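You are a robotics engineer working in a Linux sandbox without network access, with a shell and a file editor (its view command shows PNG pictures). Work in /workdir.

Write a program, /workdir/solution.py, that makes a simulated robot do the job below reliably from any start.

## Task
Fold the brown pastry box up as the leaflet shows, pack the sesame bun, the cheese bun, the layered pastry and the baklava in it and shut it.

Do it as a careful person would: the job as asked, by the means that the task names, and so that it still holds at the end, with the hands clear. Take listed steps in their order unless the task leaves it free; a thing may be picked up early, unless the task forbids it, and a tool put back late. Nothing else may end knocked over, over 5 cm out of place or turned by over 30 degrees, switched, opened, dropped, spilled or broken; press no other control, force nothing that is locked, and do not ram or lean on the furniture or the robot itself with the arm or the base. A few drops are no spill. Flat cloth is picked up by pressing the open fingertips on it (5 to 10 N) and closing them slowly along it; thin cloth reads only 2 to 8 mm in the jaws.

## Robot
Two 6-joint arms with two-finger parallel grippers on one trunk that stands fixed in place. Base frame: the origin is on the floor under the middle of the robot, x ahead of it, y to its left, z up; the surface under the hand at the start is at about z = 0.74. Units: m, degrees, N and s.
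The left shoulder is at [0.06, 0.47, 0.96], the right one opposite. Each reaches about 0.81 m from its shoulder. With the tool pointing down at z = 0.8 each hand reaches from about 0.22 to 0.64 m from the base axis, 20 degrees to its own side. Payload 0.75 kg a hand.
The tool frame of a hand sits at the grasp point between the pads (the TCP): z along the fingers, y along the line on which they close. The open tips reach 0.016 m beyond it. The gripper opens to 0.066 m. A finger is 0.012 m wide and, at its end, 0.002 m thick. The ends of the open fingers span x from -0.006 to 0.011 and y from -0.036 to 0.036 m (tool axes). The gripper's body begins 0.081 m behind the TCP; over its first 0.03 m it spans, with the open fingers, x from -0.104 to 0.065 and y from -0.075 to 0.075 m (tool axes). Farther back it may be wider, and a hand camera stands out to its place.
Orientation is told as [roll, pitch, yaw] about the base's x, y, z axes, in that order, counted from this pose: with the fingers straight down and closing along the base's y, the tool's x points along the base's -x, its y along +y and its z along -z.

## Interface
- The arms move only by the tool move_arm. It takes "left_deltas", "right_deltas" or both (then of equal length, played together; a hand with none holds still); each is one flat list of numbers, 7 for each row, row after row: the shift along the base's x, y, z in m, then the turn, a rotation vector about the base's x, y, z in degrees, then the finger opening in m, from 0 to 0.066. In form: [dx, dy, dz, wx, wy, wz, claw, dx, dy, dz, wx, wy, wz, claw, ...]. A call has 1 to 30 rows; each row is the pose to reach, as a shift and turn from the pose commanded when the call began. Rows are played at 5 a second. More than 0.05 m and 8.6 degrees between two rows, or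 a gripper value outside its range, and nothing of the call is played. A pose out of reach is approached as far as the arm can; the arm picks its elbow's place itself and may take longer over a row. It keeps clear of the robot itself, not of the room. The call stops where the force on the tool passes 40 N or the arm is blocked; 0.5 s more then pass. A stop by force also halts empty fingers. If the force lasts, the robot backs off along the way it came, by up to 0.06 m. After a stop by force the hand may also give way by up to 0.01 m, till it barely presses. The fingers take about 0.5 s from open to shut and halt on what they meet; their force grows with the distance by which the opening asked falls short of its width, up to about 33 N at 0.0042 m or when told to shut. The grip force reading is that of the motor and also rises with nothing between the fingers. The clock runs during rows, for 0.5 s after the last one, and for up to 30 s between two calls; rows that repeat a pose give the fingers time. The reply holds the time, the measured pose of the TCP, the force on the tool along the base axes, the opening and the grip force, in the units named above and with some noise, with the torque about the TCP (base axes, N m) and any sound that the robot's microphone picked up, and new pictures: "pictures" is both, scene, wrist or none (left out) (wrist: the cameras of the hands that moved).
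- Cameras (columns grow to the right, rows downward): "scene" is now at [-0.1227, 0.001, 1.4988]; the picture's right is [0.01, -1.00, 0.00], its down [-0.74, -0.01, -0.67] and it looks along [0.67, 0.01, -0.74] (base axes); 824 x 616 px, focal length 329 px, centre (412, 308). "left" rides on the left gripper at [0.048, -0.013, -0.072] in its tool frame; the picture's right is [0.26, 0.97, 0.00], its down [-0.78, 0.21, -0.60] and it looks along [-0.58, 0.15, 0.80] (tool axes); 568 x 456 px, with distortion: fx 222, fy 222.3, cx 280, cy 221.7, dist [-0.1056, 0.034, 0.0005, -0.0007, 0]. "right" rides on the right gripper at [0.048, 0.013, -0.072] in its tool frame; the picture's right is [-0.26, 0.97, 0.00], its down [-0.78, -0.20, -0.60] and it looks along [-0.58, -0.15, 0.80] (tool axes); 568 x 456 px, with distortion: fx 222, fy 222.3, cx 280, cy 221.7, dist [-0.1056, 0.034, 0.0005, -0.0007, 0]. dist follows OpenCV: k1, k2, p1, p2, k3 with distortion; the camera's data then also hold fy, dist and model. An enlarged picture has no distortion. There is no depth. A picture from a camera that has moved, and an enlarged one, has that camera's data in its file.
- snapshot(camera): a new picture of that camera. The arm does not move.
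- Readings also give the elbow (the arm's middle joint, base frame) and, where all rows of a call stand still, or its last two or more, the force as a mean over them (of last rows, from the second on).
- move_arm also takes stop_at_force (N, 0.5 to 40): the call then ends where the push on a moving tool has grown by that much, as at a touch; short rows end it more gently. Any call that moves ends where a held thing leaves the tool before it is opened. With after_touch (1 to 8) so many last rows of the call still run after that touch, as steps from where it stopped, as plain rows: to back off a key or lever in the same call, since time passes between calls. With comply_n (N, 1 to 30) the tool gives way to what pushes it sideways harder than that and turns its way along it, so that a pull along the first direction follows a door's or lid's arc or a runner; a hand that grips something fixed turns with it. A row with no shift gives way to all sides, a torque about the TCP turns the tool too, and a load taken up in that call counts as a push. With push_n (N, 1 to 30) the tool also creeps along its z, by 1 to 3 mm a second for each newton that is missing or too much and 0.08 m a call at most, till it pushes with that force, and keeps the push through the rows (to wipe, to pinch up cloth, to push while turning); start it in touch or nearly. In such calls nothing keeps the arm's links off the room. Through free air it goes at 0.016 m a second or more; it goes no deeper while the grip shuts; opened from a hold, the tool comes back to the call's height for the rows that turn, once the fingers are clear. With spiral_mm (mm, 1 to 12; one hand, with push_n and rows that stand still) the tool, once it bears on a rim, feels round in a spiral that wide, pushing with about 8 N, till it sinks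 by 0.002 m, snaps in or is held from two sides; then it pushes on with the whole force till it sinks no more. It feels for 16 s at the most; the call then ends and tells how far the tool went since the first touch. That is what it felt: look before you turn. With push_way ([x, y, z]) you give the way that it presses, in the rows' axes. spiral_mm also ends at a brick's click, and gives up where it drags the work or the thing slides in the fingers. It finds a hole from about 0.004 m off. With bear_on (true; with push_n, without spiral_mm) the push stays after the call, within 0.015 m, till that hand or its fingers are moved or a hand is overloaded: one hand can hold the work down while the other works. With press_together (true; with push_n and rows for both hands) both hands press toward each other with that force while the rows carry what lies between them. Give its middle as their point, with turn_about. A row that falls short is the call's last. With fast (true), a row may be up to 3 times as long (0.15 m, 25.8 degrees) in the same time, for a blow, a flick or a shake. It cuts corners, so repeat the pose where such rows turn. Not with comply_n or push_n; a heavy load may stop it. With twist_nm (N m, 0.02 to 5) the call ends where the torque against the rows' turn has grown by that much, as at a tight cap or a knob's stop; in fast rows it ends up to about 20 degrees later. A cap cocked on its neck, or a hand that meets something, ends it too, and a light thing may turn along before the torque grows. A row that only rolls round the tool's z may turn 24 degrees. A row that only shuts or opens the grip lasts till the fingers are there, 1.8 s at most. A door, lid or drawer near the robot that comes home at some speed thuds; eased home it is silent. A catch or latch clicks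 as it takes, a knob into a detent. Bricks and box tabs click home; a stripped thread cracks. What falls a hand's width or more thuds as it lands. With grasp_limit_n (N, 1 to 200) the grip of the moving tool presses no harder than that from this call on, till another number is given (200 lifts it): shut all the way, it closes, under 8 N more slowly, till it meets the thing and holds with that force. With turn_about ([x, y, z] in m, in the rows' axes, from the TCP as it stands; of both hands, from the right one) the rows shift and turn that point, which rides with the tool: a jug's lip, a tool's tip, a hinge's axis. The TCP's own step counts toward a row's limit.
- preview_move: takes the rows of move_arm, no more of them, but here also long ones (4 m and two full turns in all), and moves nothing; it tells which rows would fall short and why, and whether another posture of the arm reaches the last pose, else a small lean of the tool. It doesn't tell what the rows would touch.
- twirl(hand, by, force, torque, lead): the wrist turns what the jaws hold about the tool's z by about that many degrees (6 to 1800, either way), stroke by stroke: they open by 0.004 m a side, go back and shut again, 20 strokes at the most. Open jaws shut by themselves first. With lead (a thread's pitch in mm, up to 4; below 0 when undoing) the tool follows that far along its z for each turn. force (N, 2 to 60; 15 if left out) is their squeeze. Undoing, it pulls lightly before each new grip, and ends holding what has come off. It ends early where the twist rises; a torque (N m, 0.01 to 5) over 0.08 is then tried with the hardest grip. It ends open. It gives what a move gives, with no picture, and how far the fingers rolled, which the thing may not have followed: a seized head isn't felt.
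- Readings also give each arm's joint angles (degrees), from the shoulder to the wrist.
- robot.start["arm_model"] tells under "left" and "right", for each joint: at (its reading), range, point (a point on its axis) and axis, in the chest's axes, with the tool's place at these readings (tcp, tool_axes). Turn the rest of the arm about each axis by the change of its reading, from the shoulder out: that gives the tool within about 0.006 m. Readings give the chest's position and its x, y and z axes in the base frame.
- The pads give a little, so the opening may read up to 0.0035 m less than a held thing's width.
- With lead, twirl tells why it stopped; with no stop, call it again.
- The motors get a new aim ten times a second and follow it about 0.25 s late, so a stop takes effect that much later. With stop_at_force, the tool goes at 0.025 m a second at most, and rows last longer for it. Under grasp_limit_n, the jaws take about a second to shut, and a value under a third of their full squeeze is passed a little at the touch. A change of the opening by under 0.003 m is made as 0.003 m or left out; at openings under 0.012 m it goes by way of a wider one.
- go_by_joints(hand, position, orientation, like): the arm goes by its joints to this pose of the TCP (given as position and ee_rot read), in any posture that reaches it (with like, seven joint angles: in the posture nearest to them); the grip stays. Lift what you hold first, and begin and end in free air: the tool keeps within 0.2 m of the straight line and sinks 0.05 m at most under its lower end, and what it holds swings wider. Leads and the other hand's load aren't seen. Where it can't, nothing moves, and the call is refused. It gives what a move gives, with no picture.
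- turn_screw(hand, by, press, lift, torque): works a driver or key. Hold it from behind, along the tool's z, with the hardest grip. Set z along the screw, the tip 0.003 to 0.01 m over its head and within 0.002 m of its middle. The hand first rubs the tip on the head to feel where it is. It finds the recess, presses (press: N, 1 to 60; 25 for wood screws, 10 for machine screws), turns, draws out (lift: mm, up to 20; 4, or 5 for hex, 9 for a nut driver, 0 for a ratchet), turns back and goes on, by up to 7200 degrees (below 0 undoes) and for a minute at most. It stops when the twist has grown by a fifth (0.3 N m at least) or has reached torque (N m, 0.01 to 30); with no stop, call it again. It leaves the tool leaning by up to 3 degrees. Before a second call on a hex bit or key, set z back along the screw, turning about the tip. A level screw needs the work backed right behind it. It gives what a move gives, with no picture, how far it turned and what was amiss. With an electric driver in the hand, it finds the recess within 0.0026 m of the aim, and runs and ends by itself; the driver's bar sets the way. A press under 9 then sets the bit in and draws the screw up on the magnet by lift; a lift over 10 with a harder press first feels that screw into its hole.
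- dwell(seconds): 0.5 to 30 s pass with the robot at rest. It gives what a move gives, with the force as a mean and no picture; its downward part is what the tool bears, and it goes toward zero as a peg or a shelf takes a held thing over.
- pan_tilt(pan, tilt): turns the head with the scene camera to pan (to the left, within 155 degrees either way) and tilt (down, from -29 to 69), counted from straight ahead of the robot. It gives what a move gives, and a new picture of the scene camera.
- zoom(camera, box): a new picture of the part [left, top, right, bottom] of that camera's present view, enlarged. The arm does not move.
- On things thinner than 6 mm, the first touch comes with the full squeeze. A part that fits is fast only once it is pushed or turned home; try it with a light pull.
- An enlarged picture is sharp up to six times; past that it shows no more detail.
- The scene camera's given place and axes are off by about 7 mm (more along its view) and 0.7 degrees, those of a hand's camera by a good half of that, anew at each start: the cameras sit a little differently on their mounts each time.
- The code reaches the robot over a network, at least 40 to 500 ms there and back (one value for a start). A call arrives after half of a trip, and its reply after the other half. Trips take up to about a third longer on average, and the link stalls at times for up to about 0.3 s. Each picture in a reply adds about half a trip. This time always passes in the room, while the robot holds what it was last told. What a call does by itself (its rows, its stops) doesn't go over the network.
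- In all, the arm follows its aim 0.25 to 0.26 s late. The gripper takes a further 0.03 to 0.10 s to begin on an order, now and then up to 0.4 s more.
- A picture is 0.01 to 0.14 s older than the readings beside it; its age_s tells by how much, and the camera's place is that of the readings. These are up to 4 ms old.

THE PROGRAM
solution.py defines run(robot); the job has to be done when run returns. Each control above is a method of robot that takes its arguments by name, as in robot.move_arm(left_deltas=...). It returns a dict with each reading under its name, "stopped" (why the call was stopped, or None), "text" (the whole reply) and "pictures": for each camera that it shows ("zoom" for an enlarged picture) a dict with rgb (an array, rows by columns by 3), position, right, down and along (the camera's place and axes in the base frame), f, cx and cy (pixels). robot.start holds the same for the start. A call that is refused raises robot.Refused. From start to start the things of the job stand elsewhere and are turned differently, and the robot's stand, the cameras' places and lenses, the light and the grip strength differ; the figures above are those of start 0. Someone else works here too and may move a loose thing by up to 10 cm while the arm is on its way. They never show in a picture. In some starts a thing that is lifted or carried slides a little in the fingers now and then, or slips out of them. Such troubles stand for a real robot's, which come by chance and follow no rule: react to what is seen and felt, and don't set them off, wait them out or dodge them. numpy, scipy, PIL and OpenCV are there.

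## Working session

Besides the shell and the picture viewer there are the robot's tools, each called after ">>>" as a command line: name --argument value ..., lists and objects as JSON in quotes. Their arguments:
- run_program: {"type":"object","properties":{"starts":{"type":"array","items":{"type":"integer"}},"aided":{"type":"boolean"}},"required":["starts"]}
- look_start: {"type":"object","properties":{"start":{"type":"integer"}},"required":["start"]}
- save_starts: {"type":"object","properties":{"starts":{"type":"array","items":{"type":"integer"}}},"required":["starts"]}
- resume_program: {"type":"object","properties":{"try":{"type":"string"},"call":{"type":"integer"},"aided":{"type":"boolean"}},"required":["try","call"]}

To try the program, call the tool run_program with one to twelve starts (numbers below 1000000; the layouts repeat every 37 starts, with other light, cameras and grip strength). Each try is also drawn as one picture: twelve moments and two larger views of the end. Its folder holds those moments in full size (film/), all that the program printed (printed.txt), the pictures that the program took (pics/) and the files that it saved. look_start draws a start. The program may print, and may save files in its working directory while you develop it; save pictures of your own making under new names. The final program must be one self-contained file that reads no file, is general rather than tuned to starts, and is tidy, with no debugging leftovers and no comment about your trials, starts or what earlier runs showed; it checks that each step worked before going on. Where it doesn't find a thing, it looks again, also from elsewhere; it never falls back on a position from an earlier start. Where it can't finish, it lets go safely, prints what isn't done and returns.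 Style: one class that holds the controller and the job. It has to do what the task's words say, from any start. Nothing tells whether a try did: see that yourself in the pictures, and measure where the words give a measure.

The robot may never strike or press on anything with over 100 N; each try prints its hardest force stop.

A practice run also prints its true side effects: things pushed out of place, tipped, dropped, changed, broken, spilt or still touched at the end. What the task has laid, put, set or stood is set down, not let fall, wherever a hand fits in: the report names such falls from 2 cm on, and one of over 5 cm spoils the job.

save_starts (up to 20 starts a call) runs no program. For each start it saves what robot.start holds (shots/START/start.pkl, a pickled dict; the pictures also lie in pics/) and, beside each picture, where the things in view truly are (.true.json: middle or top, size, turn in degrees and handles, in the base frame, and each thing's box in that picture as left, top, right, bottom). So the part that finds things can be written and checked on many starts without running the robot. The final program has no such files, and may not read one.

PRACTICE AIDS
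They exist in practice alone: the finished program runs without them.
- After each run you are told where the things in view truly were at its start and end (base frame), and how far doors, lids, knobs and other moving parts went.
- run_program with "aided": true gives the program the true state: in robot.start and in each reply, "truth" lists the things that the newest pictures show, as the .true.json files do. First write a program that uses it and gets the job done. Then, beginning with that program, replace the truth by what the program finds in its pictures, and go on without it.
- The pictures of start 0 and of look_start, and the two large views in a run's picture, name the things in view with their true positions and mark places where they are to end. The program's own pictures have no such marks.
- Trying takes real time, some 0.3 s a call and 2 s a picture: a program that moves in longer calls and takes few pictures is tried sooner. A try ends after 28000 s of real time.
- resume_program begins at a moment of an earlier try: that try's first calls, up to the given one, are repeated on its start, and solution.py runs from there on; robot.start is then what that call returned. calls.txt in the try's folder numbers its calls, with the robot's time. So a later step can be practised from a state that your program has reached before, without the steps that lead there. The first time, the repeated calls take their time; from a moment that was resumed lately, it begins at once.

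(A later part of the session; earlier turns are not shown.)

```bash
cd /workdir && cat src/d_job.py
```

```text
    # ------------------------------------------------------------ holding and sliding the box

    def hover(self, hand, p, R, gap, finger=0, watch=False):
        """Brings the tip to p from above; with watch, only if the box is still where it was."""
        height = self.clear_height(hand)
        if self.hands[hand].p[2] < height - 0.005:
            self.lift(hand)
        self.steer_finger(hand, finger)
        self.travel({hand: dict(p=vec(p[0], p[1], max(p[2], height)), R=R, gap=gap)})
        if watch:
            self.confirm_box()
        self.move({hand: dict(p=p)}, hold=1)
        self.settle(hand)

    def confirm_box(self):
        before = self.box
        self.look()
        if apart(before, self.box) > 0.008:
            raise Setback("the box has been moved")

    def press_down(self, hand, x, y, R, force, gap=0.0, height=CARD):
        """Sets the fingertips on the card and leaves them pressing."""
        self.steer_finger(hand, 0)
        spot = self.at(x, y, height + self.tip_clearance(hand, R))
        self.hover(hand, spot + 0.014 * Z, R, gap, watch=True)
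        self.move({hand: [dict(p=spot), dict(push=-force / 2 * Z), dict(push=-force * Z)]}, step=0.005)

    def pressing(self, hand):
        return self.hands[hand].push[2] < -8

    def crowding(self, place, spare):
        """How deep the box at (x, y, yaw), with further points that need room, would reach into other things."""
        points = apply(flat_pose(*place), np.vstack([card_points(np.eye(4), self.folds)[::2], *spare]))
        return np.maximum(0.012 - self.room(points), 0).max()

    def station(self, xs, ys, spare=()):
        """The free place that is nearest to the first x and y; the others are their bounds."""
        places = [vec(x, y, 0) for x in np.arange(xs[1], xs[2] + 0.001, 0.005) for y in np.arange(ys[1], ys[2] + 0.001, 0.005)]
        return min(places, key=lambda place: 8 * self.crowding(place, spare) + np.hypot(place[0] - xs[0], place[1] - ys[0]))

    def route(self, goal):
        """Places along the way to a goal, bent round what is in between."""
        start, shares = place_of(self.box), np.linspace(0, 1, 9)[:, None]
        routes = [(start + (goal - start) * shares + vec(x, y, 0) * np.sin(np.pi * shares), np.hypot(x, y))
                  for x in (0, -0.03, 0.03) for y in (0, -0.02, 0.02, 0.04)]
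        return min(routes, key=lambda route: sum(self.crowding(place, ()) for place in route[0]) + route[1] / 5)[0]

    def slide(self, goal, force):
        """Slides the box with the left hand; fingertips that only press on it with a force creep a little ahead."""
        state, places = self.hands[LEFT], self.route(goal)
        count = 1 + int(max(np.linalg.norm(np.diff(places[:, :2], axis=0), axis=1).sum() / 0.02, abs(goal[2] - places[0, 2]) / 4))
        path, last = [], state.p
        for share in np.arange(1, count + 1) / count:
            place = vec(*(np.interp(share, np.linspace(0, 1, len(places)), column) for column in places.T))
            motion = flat_pose(*place + 0.1 * (force > 0) * (place - places[0])) @ np.linalg.inv(self.box)
            p = apply(motion, state.p)
            path.append(dict(p=p, R=motion[:3, :3] @ state.R, push=force * (0.45 * unit(p - last + 1e-9) - Z)))
            last = p
        self.move({LEFT: path + [dict(push=-force * Z)]}, hold=1)
        self.box = flat_pose(*goal)

    def hold_floor(self):
        """Presses on the floor with both left fingertips; between raised sides they lean away from the right hand."""
        if self.pressing(LEFT) and np.abs(self.in_box(self.tip(LEFT))[:2]).max() < 0.055:
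            return
        if self.folds[list(SIDE.values())].min() > 70:
            self.press_down(LEFT, 0, 0.026, self.leaning(0, 22, 90), 14, 0.04)
        else:
            x = np.clip(0.35 - self.box[0, 3], -0.03, 0.03)
            self.press_down(LEFT, x, 0.03, self.reaching(LEFT, [self.at(x, 0.03)], 0), 12, 0.06)
        self.look()

    def grip_front_wall(self, height, force=20):
        self.hover(LEFT, self.at(0, -0.088, height), self.across_front(0), 0.026, watch=True)
        self.move({LEFT: dict(gap=0.0)}, hold=5, grasp_limit_n=force)

    def release_front_wall(self):
        self.move({LEFT: [dict(push=NONE), dict(gap=0.026), {}]}, hold=1)
        self.park(LEFT)

    def bring_to(self, goal, slack=0.008):
        """Slides the box to a place unless it is there already: by its floor, or by its front wall once that is fast."""
        for _ in range(5):
            if apart(self.box, flat_pose(*goal)) < slack:
                return
            self.park(RIGHT)
            if self.clicks >= 2:
                self.grip_front_wall(0.036)
                self.slide(goal, 0)
                self.release_front_wall()
            else:
                self.hold_floor()
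                self.slide(goal, 12)
            self.look()
        if apart(self.box, flat_pose(*goal)) > 2.5 * slack:
            raise Setback("the box does not slide to where it is needed")

    def until(self, done, action, tries, trouble):
        """Repeats an action, which ends with a look at its outcome, until it is done."""
        for _ in range(tries):
            if done():
                return
            try:
                action()
            except Setback as setback:
                print(f"Starting over, as {setback}.")
                self.let_go()
                self.take_stock()
        if not done():
            raise Setback(trouble)

    def take_stock(self):
        """Looks at the box after a step was broken off, with the creases in question that were being folded."""
        if self.room is not None:
            self.look(*self.questions)

    def check(self, *hands):
        """Parks the hands and looks at the creases that are being folded."""
        self.park(*hands)
        self.look(*self.questions)

    # ------------------------------------------------------------ sides and ears

    def pry(self, e, y, force):
        """Pushes one open finger against the edge of a flat side and lifts the edge by friction."""
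        R, inward, length = self.leaning(e * 8, 0, 90), self.way(-e, 0), 0.0535
        finger, rest = -int(np.sign(R[:, 1] @ inward)), np.clip(self.folds[SIDE[e]], 0, 20)
        self.steer_finger(LEFT, finger)
        c0, s0 = cos_sin(rest)
        edge = self.at(e * (SIDE_X + length * (c0 - 0.14 * s0)), y, self.tip_clearance(LEFT, R))
        self.hover(LEFT, edge - inward * 0.01 + 0.014 * Z, R, FULL_GAP, finger)
        holding = self.hands[RIGHT].push
        self.move({LEFT: [dict(p=edge - inward * 0.01), dict(push=-5 * Z), dict(p=edge),
                          dict(push=inward * force / 2 - 5 * Z), dict(push=inward * force - 4 * Z)],
                   RIGHT: [{}, {}, {}, dict(push=holding - inward * force / 4), dict(push=holding - inward * force / 2)]},
                  step=0.005)
        start = self.tip(LEFT)
        arc = [dict(p=start, push=force * inward)]
        for angle in range(5, 41, 5):
            c, s = cos_sin(rest + angle)
            arc.append(dict(p=start + length * ((c0 - c) * inward + (s - s0) * Z), push=np.interp(angle, (20, 40), (force, 6)) * inward))
        self.move({LEFT: arc, RIGHT: [{}] * 6 + [dict(push=holding)]}, hold=1)
        if self.miss(LEFT) @ inward < 0.009:
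            return True
        self.move({LEFT: [dict(push=NONE), dict(p=edge - inward * 0.012 + 0.05 * Z)]})
        self.lift(LEFT)
        self.look(angles_of(SIDE[e], 0, 24), hands=[LEFT])
        return False

    def behind(self, hinge, out, radius, angle, force=2.0):
        """A fingertip behind a panel that it pushes over, round a crease of the floor."""
        c, s = cos_sin(angle)
        along, normal = c * out + s * Z, c * Z - s * out
        return dict(p=self.at(*(hinge + along * radius + (Z - normal) * CARD / 2)), push=force * self.way(*normal))

    def raise_side(self, e):
        """Folds a side nearly flat onto the floor, since the crease gives back two fifths of it."""
        self.questions = angles_of(SIDE[e], 0, 114), angles_of(EAR[e, 1], -69, 30), angles_of(EAR[e, -1], -69, 30)
        if e > 0:
            self.bring_to(self.station((0.355, 0.33, 0.37), (0.17, 0.16, 0.205), [vec(0.16, 0, 0)]))
        else:
            self.bring_to(self.station((0.405, 0.395, 0.415), (0.17, 0.15, 0.205)))
        self.park(LEFT)
        x, y, lean, force = (0, -0.04, (0, -33), 22) if e > 0 else (0.03, -0.075, (-5, -33), 22)
        self.press_down(RIGHT, x, y, self.reaching(RIGHT, [self.at(x, y)], 0, lean, 0.595), force)
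        self.look()
        hinge, out, rest = vec(e * SIDE_X, 0.005, 0), e * X, self.folds[SIDE[e]]
        if rest > 20:
            R = self.leaning(e * 8, 0, 90)
            spot = hinge + out * (WALL * max(cos_sin(rest)[0], 0.2) + 0.014) + Z * max(0.006, 0.044 * cos_sin(rest - 25)[1])
            self.hover(LEFT, self.at(*spot), R, 0.06, int(np.sign(R[:, 1] @ self.way(*out))))
        elif not any(self.pry(e, hinge[1], force) for force in ((16, 18, 18, 18) if e > 0 else (9, 12, 15, 15))):
            raise Setback("the side could not be lifted")
        path = [dict(self.behind(hinge + 0.02 * share * Y, out, 0.044, angle), gap=0.06 - 0.04 * share)
                for angle in np.linspace(max(rest, 52), 136, 10) for share in [np.interp(angle, (55, 110), (0, 1))]]
        hinge = hinge + 0.02 * Y
        path += [self.behind(hinge, out, 0.044, angle, force) for angle, force in ((143, 6), (150, 10), (150, 10), (157, 13), (163, 16))]
        self.move({LEFT: path}, hold=12)
        self.move({LEFT: [self.behind(hinge, out, 0.046, angle, 0) for angle in (150, 135, 120, 105, 90, 78)]})
        self.folds[[SIDE[e], EAR[e, 1], EAR[e, -1]]] = 94, -40, -40
        self.check(LEFT, RIGHT)

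    def raise_sides(self):
        for e in (1, -1):
            self.until(lambda: self.folds[SIDE[e]] > 86, lambda: self.raise_side(e), 5, "a side does not stay up")

    def on_panel(self, panel, angles, point, along, normal):
        """Tip and tool for jaws that straddle a panel at a point, all given in the flat blank."""
        T = panel_poses(self.box, with_angles(self.folds, angles))[panel]
        return dict(p=apply(T, point), R=T[:3, :3] @ tool_axes(along, normal))

    def on_ear(self, e, f, angle, side=94):
        """Jaws that straddle an ear from above; the hand's camera swings round the far side."""
        c, s = cos_sin(np.interp(angle, (60, 100), (24, 0)) if f < 0 else 0)
        return self.on_panel(EAR[e, f], {EAR[e, f]: angle, SIDE[e]: side}, vec(e * 0.118, f * 0.125, 0), vec(-e * c, f * s, 0), -f * Z)

    def fold_ear(self, e, f):
        self.questions = angles_of(SIDE[e], 69, 108), angles_of(EAR[e, f], -69, 114)
        if not self.pressing(RIGHT):
            self.bring_to(self.station((0.395, 0.355, 0.4), (0.175, 0.17, 0.215), [vec(0.13, 0, 0)]), 0.018)
            self.park(LEFT)
            self.press_down(RIGHT, 0, -0.19, self.leaning(0, -28, -90), 16, 0.05)
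            self.look()
        rest, top = self.folds[EAR[e, f]], 158 if f > 0 else 154
        start = max(rest, 15)
        grip, spot = self.on_ear(e, f, start), self.on_ear(e, f, rest, self.folds[SIDE[e]])["p"]
        self.hover(LEFT, spot + 0.04 * Z, grip["R"], 0.045)
        self.move({LEFT: [dict(p=spot), dict(p=grip["p"], gap=0.0)]}, step=0.015, hold=4, grasp_limit_n=12)
        self.move({LEFT: [self.on_ear(e, f, angle) for angle in np.linspace(start, top, 19)[1:]]}, twist=8.2, hold=12)
        back = [self.on_ear(e, f, angle) for angle in np.linspace(top, 0.56 * top, 10)[1:]]
        self.move({LEFT: back + [dict(gap=0.02), {}, dict(p=back[-1]["p"] + 0.07 * Z)]}, twist=8.2)
        self.folds[EAR[e, f]] = 0.56 * top
        self.check(LEFT)

    def fold_ears(self):
        for e, f in ((1, 1), (-1, 1), (1, -1), (-1, -1)):
            self.until(lambda: self.folds[EAR[e, f]] > 76, lambda: self.fold_ear(e, f), 4, "an ear does not stay in")
        self.park(RIGHT)

    # ------------------------------------------------------------ front wall

    def across_front(self, outward, sideways=0):
        """Tool that closes across the front wall, leaning out from the wall and along it."""
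        return self.box[:3, :3] @ turn(outward * X) @ turn(sideways * Y) @ self.leaning(0, 0, 0, False)

    def raise_front(self):
        """Lifts the end of the inner wall by friction, gets under it and pushes the front wall up."""
        self.questions = [front_angles(np.arange(0, 95, 1.5), (0, 10, 20))]
        self.bring_to(self.station((0.35, 0.33, 0.36), (0.16, 0.15, 0.185)))
        self.hold_floor()
        self.move({LEFT: dict(push=-16 * Z)})
        end, holding = -0.2035 + 0.112 * (1 - cos_sin(self.folds[FRONT])[0]), self.hands[LEFT].push
        self.hover(RIGHT, self.at(0, end - 0.01, 0.015), self.across_front(8), FULL_GAP, -1)
        self.move({RIGHT: [dict(p=self.at(0, end - 0.01, 0.001)), dict(push=-5 * Z), dict(p=self.at(0, end, 0.001)),
                           dict(push=self.way(0, 4, -5)), dict(push=self.way(0, 8, -4))],
                   LEFT: [{}, {}, {}, dict(push=holding - self.way(0, 2)), dict(push=holding - self.way(0, 4))]}, step=0.005)
        start = min(self.in_box(self.tip(RIGHT))[1], -0.198)
        path = [dict(p=self.at(0, start + y, z), R=self.across_front(lean), push=self.way(0, force))
                for y, z, lean, force in ((0, 0.003, 8, 8), (0.001, 0.009, 8, 8), (0.002, 0.015, 8, 7), (0.004, 0.021, 8, 5),
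                                          (0.008, 0.027, 9, 4), (0.016, 0.031, 11, 3), (0.032, 0.031, 16, 2),
                                          (0.053, 0.027, 22, 2), (0.075, 0.024, 28, 2))]
        self.move({RIGHT: path, LEFT: [{}] * 4 + [dict(push=holding)]}, step=0.012)
        hinge = vec(0, -END_Y, 0)
        self.move({RIGHT: [self.behind(hinge, -Y, 0.04, angle, 3) for angle in np.linspace(45, 100, 7)]}, hold=12)
        self.move({RIGHT: [self.behind(hinge, -Y, 0.042, angle, 0) for angle in (85, 70, 60)] + [dict(p=self.at(0, -0.175, 0.125))]})
        self.folds[FRONT] = 54
        self.check(RIGHT)

    def roll_pose(self, front, over, lean, reach):
        """One fingertip on the inner wall near its end, the other behind the front wall."""
        top = min(0.8 * over, 90)
        folds = with_angles(self.folds, {FRONT: front, TOP: top, INNER: over - top})
        p, (c, s) = apply(panel_poses(np.eye(4), folds)[INNER], vec(0, -0.152 - reach, -CARD / 2)), cos_sin(over)
        slack = np.interp(over, (135, 165), (0.008, 0.001))
        gap = min((p[1] + END_Y + CARD / 2 + slack) / cos_sin(lean)[0], 0.064) if over > 80 else 0.064
        push = self.way(0, c, -s) * np.interp(over, (20, 60, 140, 165), (0, 4, 4, 0))
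        return dict(p=self.at(*p), R=self.across_front(lean, np.interp(lean, (0, 30), (-32, 0))), gap=gap, push=push)

    def roll_inner_wall(self):
        """Rolls the inner wall over the ears and squeezes it against the front wall."""
        self.questions = [front_angles(range(30, 97, 3), range(0, 187, 6))]
< truncated lines 263-343 >
...18, 25), (72, 0.165, 12),
                  (86, 0.16, 0), (100, 0.16, 0), (115, 0.165, 0), (126, 0.165, 0))
        rising = [self.behind_lid(*stage) for stage in stages]
        self.move({LEFT: rising}, hold=12)
        self.move({LEFT: rising[:1:-1]})
        self.move({LEFT: dict(p=self.hands[LEFT].p - 0.085 * self.hands[LEFT].R[:, 2])})
        self.folds[[BACK, LID]] = 38, 16
        self.check(LEFT)

    def raise_back_wall(self):
        self.until(lambda: self.rise() > 10, self.crease_back_wall, 3, "the back wall does not take a crease")
        self.until(lambda: self.rise() > 40, self.raise_lid, 4, "the back wall does not stay up")

    def on_wing(self, e, angle, slant, back=0.0):
        """Jaws that straddle a wing from above, slanted away from the lid."""
        c, s = cos_sin(slant)
        along, point = vec(-e * s, -c, 0), vec(e * (LID_X + np.interp(slant, (20, 45), (0.028, 0.035))), 0.285, 0)
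        return self.on_panel(WING[e], {WING[e]: angle}, point - along * back, along, -e * Z)

    def fold_wing(self, e):
        """A first, steep grip folds the wing most of the way; only a slanted one can take it nearly flat."""
        self.questions = lid_angles(max(self.rise() - 20, 0), self.rise() + 20), angles_of(WING[e], -12, 114), angles_of(FLAP, -60, 30)
        self.hold_front_wall()
        rest = self.folds[WING[e]]
        slant, top, force = (20, 136, 20) if rest < 55 else (45, 162, 200)
        self.hover(LEFT, **self.on_wing(e, rest, slant, 0.042), gap=0.04 if rest < 55 else 0.03)
        self.move({LEFT: [self.on_wing(e, rest, slant), dict(gap=0.0)]}, step=0.02, hold=4, grasp_limit_n=force)
        self.move({LEFT: [self.on_wing(e, angle, slant) for angle in np.linspace(rest, top, 18)[1:]]}, twist=8.2, hold=12)
        sprung = 0.555 * top
        back = [self.on_wing(e, angle, slant) for angle in np.linspace(top, sprung, 10)[1:]]
        self.move({LEFT: back + [dict(gap=0.016), {}, self.on_wing(e, sprung, slant, 0.045)]}, twist=8.2)
        self.folds[WING[e]] = sprung
        self.check(LEFT)

    def fold_wings(self):
        for e in (1, -1):
            self.until(lambda: self.folds[WING[e]] > 87, lambda: self.fold_wing(e), 6, "a wing does not stay folded")

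    def on_flap(self, angle, back=0.0):
        """Jaws that straddle the flap from its edge; they lower the lid as they turn, to spare the wrist."""
        lowered = {panel: np.interp(angle, (60, 120), (self.folds[panel], low)) for panel, low in ((BACK, 28), (LID, 8))}
        return self.on_panel(FLAP, {FLAP: angle, **lowered}, vec(0, LID_END + 0.026 + back, 0), -Y, -Z)

    def bend_flap(self):
        self.questions = lid_angles(15, 85), angles_of(FLAP, -60, 114)
        self.hold_front_wall()
        rest = min(self.folds[FLAP], 70)
        self.hover(LEFT, **self.on_flap(rest, 0.04), gap=0.04)
        self.move({LEFT: [self.on_flap(rest), dict(gap=0.0)]}, step=0.02, hold=4, grasp_limit_n=200)
        self.move({LEFT: [self.on_flap(angle) for angle in np.linspace(rest, 146, 24)[1:]]}, twist=8.2, hold=12)
        back = [self.on_flap(angle) for angle in np.linspace(146, 80, 9)[1:]]
        self.move({LEFT: back + [dict(gap=0.03), {}, self.on_flap(80, 0.04)]}, twist=8.2)
        self.folds[[FLAP, BACK]] = 82, 28
        self.check(LEFT)

    def fold_flap(self):
        self.until(lambda: self.folds[FLAP] > 70, self.bend_flap, 4, "the flap does not stay folded")
        self.park(RIGHT)

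    # ------------------------------------------------------------ packing

    def lies_in_box(self, pastry):
        return np.abs(self.in_box(vec(*pastry.xy, TABLE))[:2]).max() < SIDE_X - 0.012

    def count_pastries(self):
        """Finds the pastries: first in and beside the box, then farther off, then with the right hand's camera."""
        def add(view, middle, span):
            for pastry in find_pastries(view, middle, span):
                same = [other for other in found if other.kind is pastry.kind or np.linalg.norm(other.xy - pastry.xy) < 0.035]
                if len(same) < 1 + (pastry.kind is BUN) and all(np.linalg.norm(other.xy - pastry.xy) > 0.035 for other in found):
                    found.append(pastry)

        found, areas = [], [(self.at(0, 0), 0.075), (vec(0.42, -0.22), 0.24), (vec(0.42, 0.05), 0.24), (vec(0.65, -0.2), 0.24)]
        for middle, span in areas:
            if len(found) < 4:
                add(self.area_view(middle, span), middle, span)
        for middle in (self.at(0, -0.02), self.at(0, -0.18), vec(0.3, -0.15), vec(0.3, -0.3), vec(0.48, -0.25)):
            if len(found) < 4:
                spot = vec(*middle[:2], TABLE + 0.14)
                self.travel({RIGHT: dict(p=spot, R=self.reaching(RIGHT, [spot], -90, (0, -15)), gap=FULL_GAP)}, hold=2)
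                add(self.hand_view(RIGHT), middle, 0.09)
        return found

    def free_place(self, pastry, packed):
        """The pastry's own place in the box or, if another has come to lie there, the roomiest one."""
        def room(xy):
            sizes = [(other.kind.width + pastry.kind.width, other.kind.length + pastry.kind.length) for other in packed]
            return min([(np.abs(self.in_box(vec(*other.xy, TABLE))[:2] - xy) - np.array(size) / 2).max()
                        for other, size in zip(packed, sizes)] + [0.008])

        own = [xy for kind, xy in PLACES_IN_BOX if kind is pastry.kind]
        limit = vec(0.057, 0.068) - vec(pastry.kind.width, pastry.kind.length) / 2
        grid = [limit * (x, y) for x in np.linspace(-1, 1, 9) for y in np.linspace(-1, 1, 13)]
        return max(own + grid, key=lambda xy: room(xy) - 0.05 * min(np.linalg.norm(xy - spot) for spot in own))

    def carry_path(self, pastry, place, R, swing, tip_by):
        """Waypoints from a grasp to the place in the box: low over the table, and high only over the wall."""
        start, end = vec(*pastry.xy, TABLE + 0.012), self.at(*place, 0.013 + 0.03 * abs(np.sin(np.radians(tip_by))))
        axis = unit(np.cross(Z, shoulder(RIGHT) - start))
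        near = np.abs(self.in_box(start)[:2]).max() < 0.16
        before = self.at(place[0] / 2, -0.15, 0.056 + 0.026 * near)
        path = [dict(p=start + (before[2] - start[2]) * Z * up, R=turn(tip_by * axis) @ turn(swing * Z) @ R) for up in (0, 1)]
        path += [dict(p=before + (path[1]["p"] - before) * left, R=turn(tip_by * left * axis) @ turn(swing * left * Z) @ R)
                 for left in np.linspace(1, 0, 9)[1:]]
        return path + [dict(p=vec(*p[:2], TABLE + 0.082), R=R) for p in (before, end)] + [dict(p=end, R=R)]

    def plan_carry(self, pastry, place):
        """Of the ways that the arm can go, the one that tips the pastry and turns the joints least."""
        options, spot = [], self.at(*place, 0.013)
        for facing in (90, -90):
            for lean in (0, 8, 16, 24):
                R = self.reaching(RIGHT, [spot, spot + 0.07 * Z], facing, (0, -lean), 0.592)
                for swing in (pastry.yaw - yaw_of(self.box)) % 180 + np.arange(-360, 360, 180):
                    for tip_by in (0, 7, -7, 14, -14, 21, 28):
                        path = self.carry_path(pastry, place, R, swing, tip_by)
                        postures = [self.posture(RIGHT, row["p"], row["R"], 0.05) for row in path]
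                        if any(q is None for q in postures) or min(-row["R"][2, 2] for row in path) < cos_sin(33)[0]:
                            continue
                        steps = np.degrees(np.abs(np.diff(postures, axis=0)))
                        if steps.max() < 60 and np.abs(postures)[:, 5].max() < np.radians(165) and all(
                                clear_of_platform(row["p"], row["R"]) and wrist_reach(RIGHT, row["p"], row["R"]) < 0.594 for row in path):
                            options.append((abs(tip_by) + steps.sum() / 100 + lean / 10, R, swing, tip_by))
                            break
        if not options:
            raise Setback(f"the {pastry.kind.name} is out of reach")
        return min(options, key=lambda option: option[0])[1:]

    def look_down_on(self, pastry, grasp, height):
        """The pastry as the hand's camera sees it from above the grasp."""
        self.move({RIGHT: dict(p=grasp["p"] + height * Z, R=grasp["R"])}, hold=2)
        self.settle(RIGHT)
        for seen in find_pastries(self.hand_view(RIGHT), pastry.xy, 0.02):
            if seen.kind is pastry.kind:
                return seen
        raise Setback(f"the {pastry.kind.name} is no longer where it was")

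    def pack_one(self, pastry, place):
        R, swing, tip_by = self.plan_carry(pastry, place)
        grasp = self.carry_path(pastry, place, R, swing, tip_by)[0]
        self.hover(RIGHT, grasp["p"] + 0.088 * Z, grasp["R"], FULL_GAP)
        for height in (0.075, 0.04):
            seen = self.look_down_on(pastry, grasp, height)
            pastry, swing = seen, swing + (seen.yaw - pastry.yaw + 90) % 180 - 90
            grasp, *path, end = self.carry_path(pastry, place, R, swing, tip_by)
        self.move({RIGHT: [dict(grasp, p=grasp["p"] + 0.035 * Z), grasp]}, step=0.012, hold=1)
        self.move({RIGHT: dict(gap=0.0)}, hold=6, grasp_limit_n=2.5)
        if self.gap(RIGHT) < 0.6 * pastry.kind.width:
            raise Setback(f"the jaws missed the {pastry.kind.name}")
        self.hands[RIGHT].trim = np.zeros(6)
        self.move({RIGHT: path}, carrying=True, hold=1)
        self.settle(RIGHT)
        if self.gap(RIGHT) < 0.5 * pastry.kind.width:
            raise Setback(f"the {pastry.kind.name} has slipped out")
        self.move({RIGHT: end}, step=0.015, hold=2, carrying=True)
        self.move({RIGHT: dict(gap=pastry.kind.width + 0.006)}, hold=2)
        self.move({RIGHT: dict(p=end["p"] + 0.08 * Z)}, step=0.02)

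    def pack_next(self):
        """Packs the next pastry in the task's order: the redder bun has the sesame."""
        self.bring_to(self.station((0.35, 0.33, 0.36), (0.1, 0.08, 0.115)), 0.01)
        self.check(LEFT, RIGHT)
        pastries = self.count_pastries()
        self.packed = [pastry for pastry in pastries if self.lies_in_box(pastry)]
        waiting = [pastry for pastry in pastries if not self.lies_in_box(pastry)]
        if waiting:
            pastry = min(waiting, key=lambda p: (-p.kind.width, -p.redness))
            self.pack_one(pastry, self.free_place(pastry, self.packed))
        elif len(pastries) < 4:
            raise Setback("a pastry is not in sight")

    def pack(self):
        self.questions = [lid_angles(max(self.rise() - 12, 0), self.rise() + 12)]
        self.until(lambda: len(self.packed) == 4, self.pack_next, 14, "not all four pastries are in the box")

    # ------------------------------------------------------------ shutting

    def against(self, panel, angles, y, R, off=0.0):
        """The edges of both fingertips on the outer face of the lid or the flap."""
        T = panel_poses(self.box, with_angles(self.folds, angles))[panel]
        return dict(p=apply(T, vec(0, y, -CARD / 2 - off - TIP_HALF_WIDTH * abs(R[:, 0] @ T[:3, 2]))), R=R)

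    def on_lid(self, back, lid, reach, lean=15, off=0.0):
        return self.against(LID, {BACK: back, LID: lid}, LID_START + reach, self.leaning(0, lean, 90), off)

    def before_flap(self, lid, angle, reach=0.034, off=0.0):
        return self.against(FLAP, {BACK: 90, LID: lid, FLAP: angle}, LID_END + reach, self.leaning(0, -50, -90), off)

    def close_lid(self):
        """The left hand stands the back wall up and lowers the lid; the right one stops the tray, then tucks the flap in."""
        self.questions = [lid_angles(15, 186)]
        self.bring_to(self.station((0.35, 0.33, 0.36), (0.1, 0.08, 0.115)), 0.02)
        self.hover(RIGHT, self.at(0, -0.108, 0.03), self.leaning(0, -50, -90), 0.05, watch=True)
        self.move({RIGHT: dict(p=self.at(0, -0.0975, 0.03))}, hold=1)
        back, lid = self.folds[[BACK, LID]]
        start = self.on_lid(back, lid, 0.15, 60, 0.02)
        self.hover(LEFT, start["p"] - 0.05 * start["R"][:, 2], start["R"], 0.04)
        self.hands[LEFT].trim = np.zeros(6)
        stages = [(back, lid, 0.13, 60), (45, 25, 0.1, 50), (58, 28, 0.07, 40), (68, 28, 0.04, 32), (80, 30, 0.025, 25),
                  (90, 32, 0.025, 20), (90, 32, 0.025, 20), (90, 45, 0.03), (90, 52, 0.05), (90, 60, 0.09), (90, 68, 0.12)]
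        self.move({LEFT: [start] + [self.on_lid(*stage) for stage in stages if stage[0] >= back]}, step=0.02, hold=1)
        self.expect_lid_to_yield()
        self.settle(LEFT)
        self.move({LEFT: {}}, hold=1)
        self.folds[[BACK, LID]] = 90, 68
        self.look(angles_of(LID, 54, 81))
        self.move({RIGHT: [dict(p=self.at(0, -0.115, 0.035)), dict(p=self.at(0, -0.125, 0.08)), self.before_flap(68, 78, off=0.008)]},
                  step=0.02, hold=1)
        self.settle(RIGHT)
        self.move({RIGHT: [self.before_flap(68, angle) for angle in (80, 90, 100, 110, 120)]}, step=0.008, hold=1)
        self.move({LEFT: [self.on_lid(90, angle, 0.12) for angle in (72, 76, 80)],
                   RIGHT: [self.before_flap(72, 120), self.before_flap(76, 120, 0.027)]}, step=0.005, hold=1)
        self.move({RIGHT: [dict(p=self.at(0, -0.11, 0.075)), dict(p=self.at(0, -0.15, 0.12))]})
        self.move({LEFT: [self.on_lid(90, angle, 0.15) for angle in (85, 90)]}, step=0.005, hold=2)
        self.expect_lid_to_yield()
        self.move({LEFT: [self.on_lid(90, 91, 0.15), dict(push=-5 * Z), dict(push=-10 * Z)]}, step=0.005, hold=6)
        self.move({LEFT: [dict(push=NONE), self.on_lid(90, 82, 0.15)]}, step=0.003, hold=2)
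        self.folds[[BACK, LID, FLAP]] = 90, 91, 90
        self.check(LEFT, RIGHT)

    def expect_lid_to_yield(self):
        if self.miss(LEFT)[2] > 0.012:
            raise Setback("the lid has landed on a wall")

    def shut(self):
        self.until(lambda: self.rise() > 175, self.close_lid, 5, "the lid does not stay shut")

    # ------------------------------------------------------------ the job

    def get_ready(self):
        self.until(lambda: self.room is not None, self.calibrate, 3, "the flat box could not be measured")

    def steps(self):
        return (("finding the box", self.get_ready), ("raising the sides", self.raise_sides), ("folding the ears in", self.fold_ears),
                ("building the front wall", self.build_front_wall), ("raising the back wall", self.raise_back_wall),
                ("folding the wings", self.fold_wings), ("folding the flap", self.fold_flap),
                ("packing the pastries", self.pack), ("shutting the lid", self.shut))

    def run(self):
        steps = self.steps()
        for k, (_, step) in enumerate(steps):
            try:
                step()
            except Setback as setback:
                self.let_go()
                print(f"Stopped, as {setback}. Not done: {', '.join(name for name, _ in steps[k:])}.")
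                return
        print("The box is folded, packed and shut.")


def run(robot):
    PastryBoxJob(robot).run()
```

```bash
cd /workdir && sed -n 258,348p src/d_job.py
```

```text
        return dict(p=self.at(*p), R=self.across_front(lean, np.interp(lean, (0, 30), (-32, 0))), gap=gap, push=push)

    def roll_inner_wall(self):
        """Rolls the inner wall over the ears and squeezes it against the front wall."""
        self.questions = [front_angles(range(30, 97, 3), range(0, 187, 6))]
        self.bring_to(self.station((0.35, 0.335, 0.36), (0.14, 0.125, 0.165)), 0.012)
        self.hold_floor()
        self.move({LEFT: dict(push=-16 * Z)})
        stages = ((12, 35, 0.042), (35, 35, 0.043), (55, 34, 0.043), (75, 32, 0.043), (90, 26, 0.042), (105, 18, 0.042),
                  (120, 10, 0.042), (135, 5, 0.042), (150, 2, 0.042), (160, 0, 0.04), (170, 0, 0.036), (180, 0, 0.032))
        front, over = self.folds[FRONT], self.folds[TOP] + self.folds[INNER]
        stages = stages[sum(stage[0] < over - 5 for stage in stages[1:5]):]
        start = self.roll_pose(front, *stages[0])
        self.hover(RIGHT, start["p"] + self.way(0, -1, stages[0][0] / 60) * 0.018, start["R"], 0.064, 1)
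        self.move({RIGHT: [self.roll_pose(angle, *stages[0]) for angle in np.linspace(min(front + 6, 88), 88, 3)]}, step=0.015)
        path = [self.roll_pose(90, *stage) for stage in stages[1:] for _ in range(1 + (stage[0] >= 120))]
        self.move({RIGHT: path}, step=0.01, twist=6, grasp_limit_n=200)
        self.move({RIGHT: dict(gap=0.004)}, hold=5)
        squeezed = self.hands[RIGHT].p
        self.move({RIGHT: [dict(gap=0.012, p=squeezed + self.way(0, 0.002)), {}, {},
                           dict(push=NONE, gap=0.025, p=squeezed + self.way(0, 0.008)), {}]})
        self.folds[[FRONT, TOP, INNER]] = 90, 75, 103
        self.check(LEFT, RIGHT)

    def seat_tabs(self, force):
        """Draws the inner wall down between light jaws, then presses on the wall's top to square it."""
        self.grip_front_wall(0.026, force)
        self.move({LEFT: dict(p=self.hands[LEFT].p - 0.012 * Z, push=-force * Z)}, step=0.003, hold=2)
        self.release_front_wall()
        self.press_down(RIGHT, 0, -0.082, self.leaning(0, -30, -90), 15, 0.06, height=WALL + CARD)
        self.move({RIGHT: [dict(push=-force * Z) for force in (20, 20, 24, 24, 28)]}, hold=5)
        self.check(RIGHT)

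    def front_is_rolled(self):
        return self.folds[FRONT] > 82 and self.folds[TOP] + self.folds[INNER] > 160

    def build_front_wall(self):
        forces = iter((5, 8, 12, 15))
        self.until(lambda: self.folds[FRONT] > 35, self.raise_front, 7, "the front wall does not come up")
        self.until(self.front_is_rolled, self.roll_inner_wall, 4, "the inner wall does not stay rolled over")
        self.seat_tabs(next(forces))
        self.until(lambda: self.clicks >= 2, lambda: self.seat_tabs(next(forces)), 3, "the tabs do not click into their slots")
        self.folds[[FRONT, TOP, INNER, *SIDE.values()]] = 90

    # ------------------------------------------------------------ back wall and lid

    def rise(self):
        return self.folds[BACK] + self.folds[LID]

    def on_front_wall(self, tilt):
        """Jaws across the rolled wall, with the tray tipped about its back edge."""
        R = turn(-tilt * X)
        p = vec(0, END_Y, min(tilt / 5000, 0.003)) + R @ vec(0, -0.088 - END_Y, 0.03)
        return dict(p=self.at(*p), R=self.box[:3, :3] @ R @ self.leaning(0, 0, 0, False))

    def crease_back_wall(self):
        """Tips the empty tray against the flat lid, so that the lid stands off the table afterwards."""
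        self.questions = [lid_angles(0, 45)]
        self.bring_to(self.station((0.35, 0.335, 0.37), (0.14, 0.125, 0.16)), 0.02)
        self.grip_front_wall(0.03)
        self.move({LEFT: [self.on_front_wall(tilt) for tilt in range(5, 66, 5)]}, hold=8)
        self.move({LEFT: [self.on_front_wall(tilt) for tilt in (*range(60, 5, -5), 7, 4, 2, 0)]})
        self.release_front_wall()
        self.folds[BACK] = 17
        self.check()

    def hold_front_wall(self):
        if not self.pressing(RIGHT):
            self.bring_to(self.station((0.35, 0.335, 0.37), (0.14, 0.125, 0.16)), 0.015)
            self.press_down(RIGHT, 0, -0.087, self.leaning(0, -30, -90), 16, 0.06, height=WALL + CARD)
            self.look()

    def behind_lid(self, rise, reach, lean):
        """A fingertip on the outer face of the lid, with the back wall as far up as it goes before the lid bends."""
        back = min(rise, np.interp(rise, (0, 20, 100), (0, 12, 90)))
        T = panel_poses(self.box, with_angles(self.folds, {BACK: back, LID: rise - back}))[LID]
        return dict(p=apply(T, vec(0, LID_START + reach, -CARD / 2)), R=self.leaning(0, lean, 0))

    def raise_lid(self):
        """Gets a finger under the lid and pushes it over until the back wall stands."""
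        self.questions = [lid_angles(0, 90)]
        self.hold_front_wall()
        rest = np.clip(self.rise() - 5, 6, 30)
        start = self.behind_lid(rest, 0.245, 30)
        self.hover(LEFT, start["p"], start["R"], FULL_GAP, 1)
        stages = ((rest + 2, 0.215, 30), (rest + 14, 0.205, 30), (48, 0.195, 30), (58, 0.18, 25), (72, 0.165, 12),
                  (86, 0.16, 0), (100, 0.16, 0), (115, 0.165, 0), (126, 0.165, 0))
        rising = [self.behind_lid(*stage) for stage in stages]
        self.move({LEFT: rising}, hold=12)
        self.move({LEFT: rising[:1:-1]})
        self.move({LEFT: dict(p=self.hands[LEFT].p - 0.085 * self.hands[LEFT].R[:, 2])})
```

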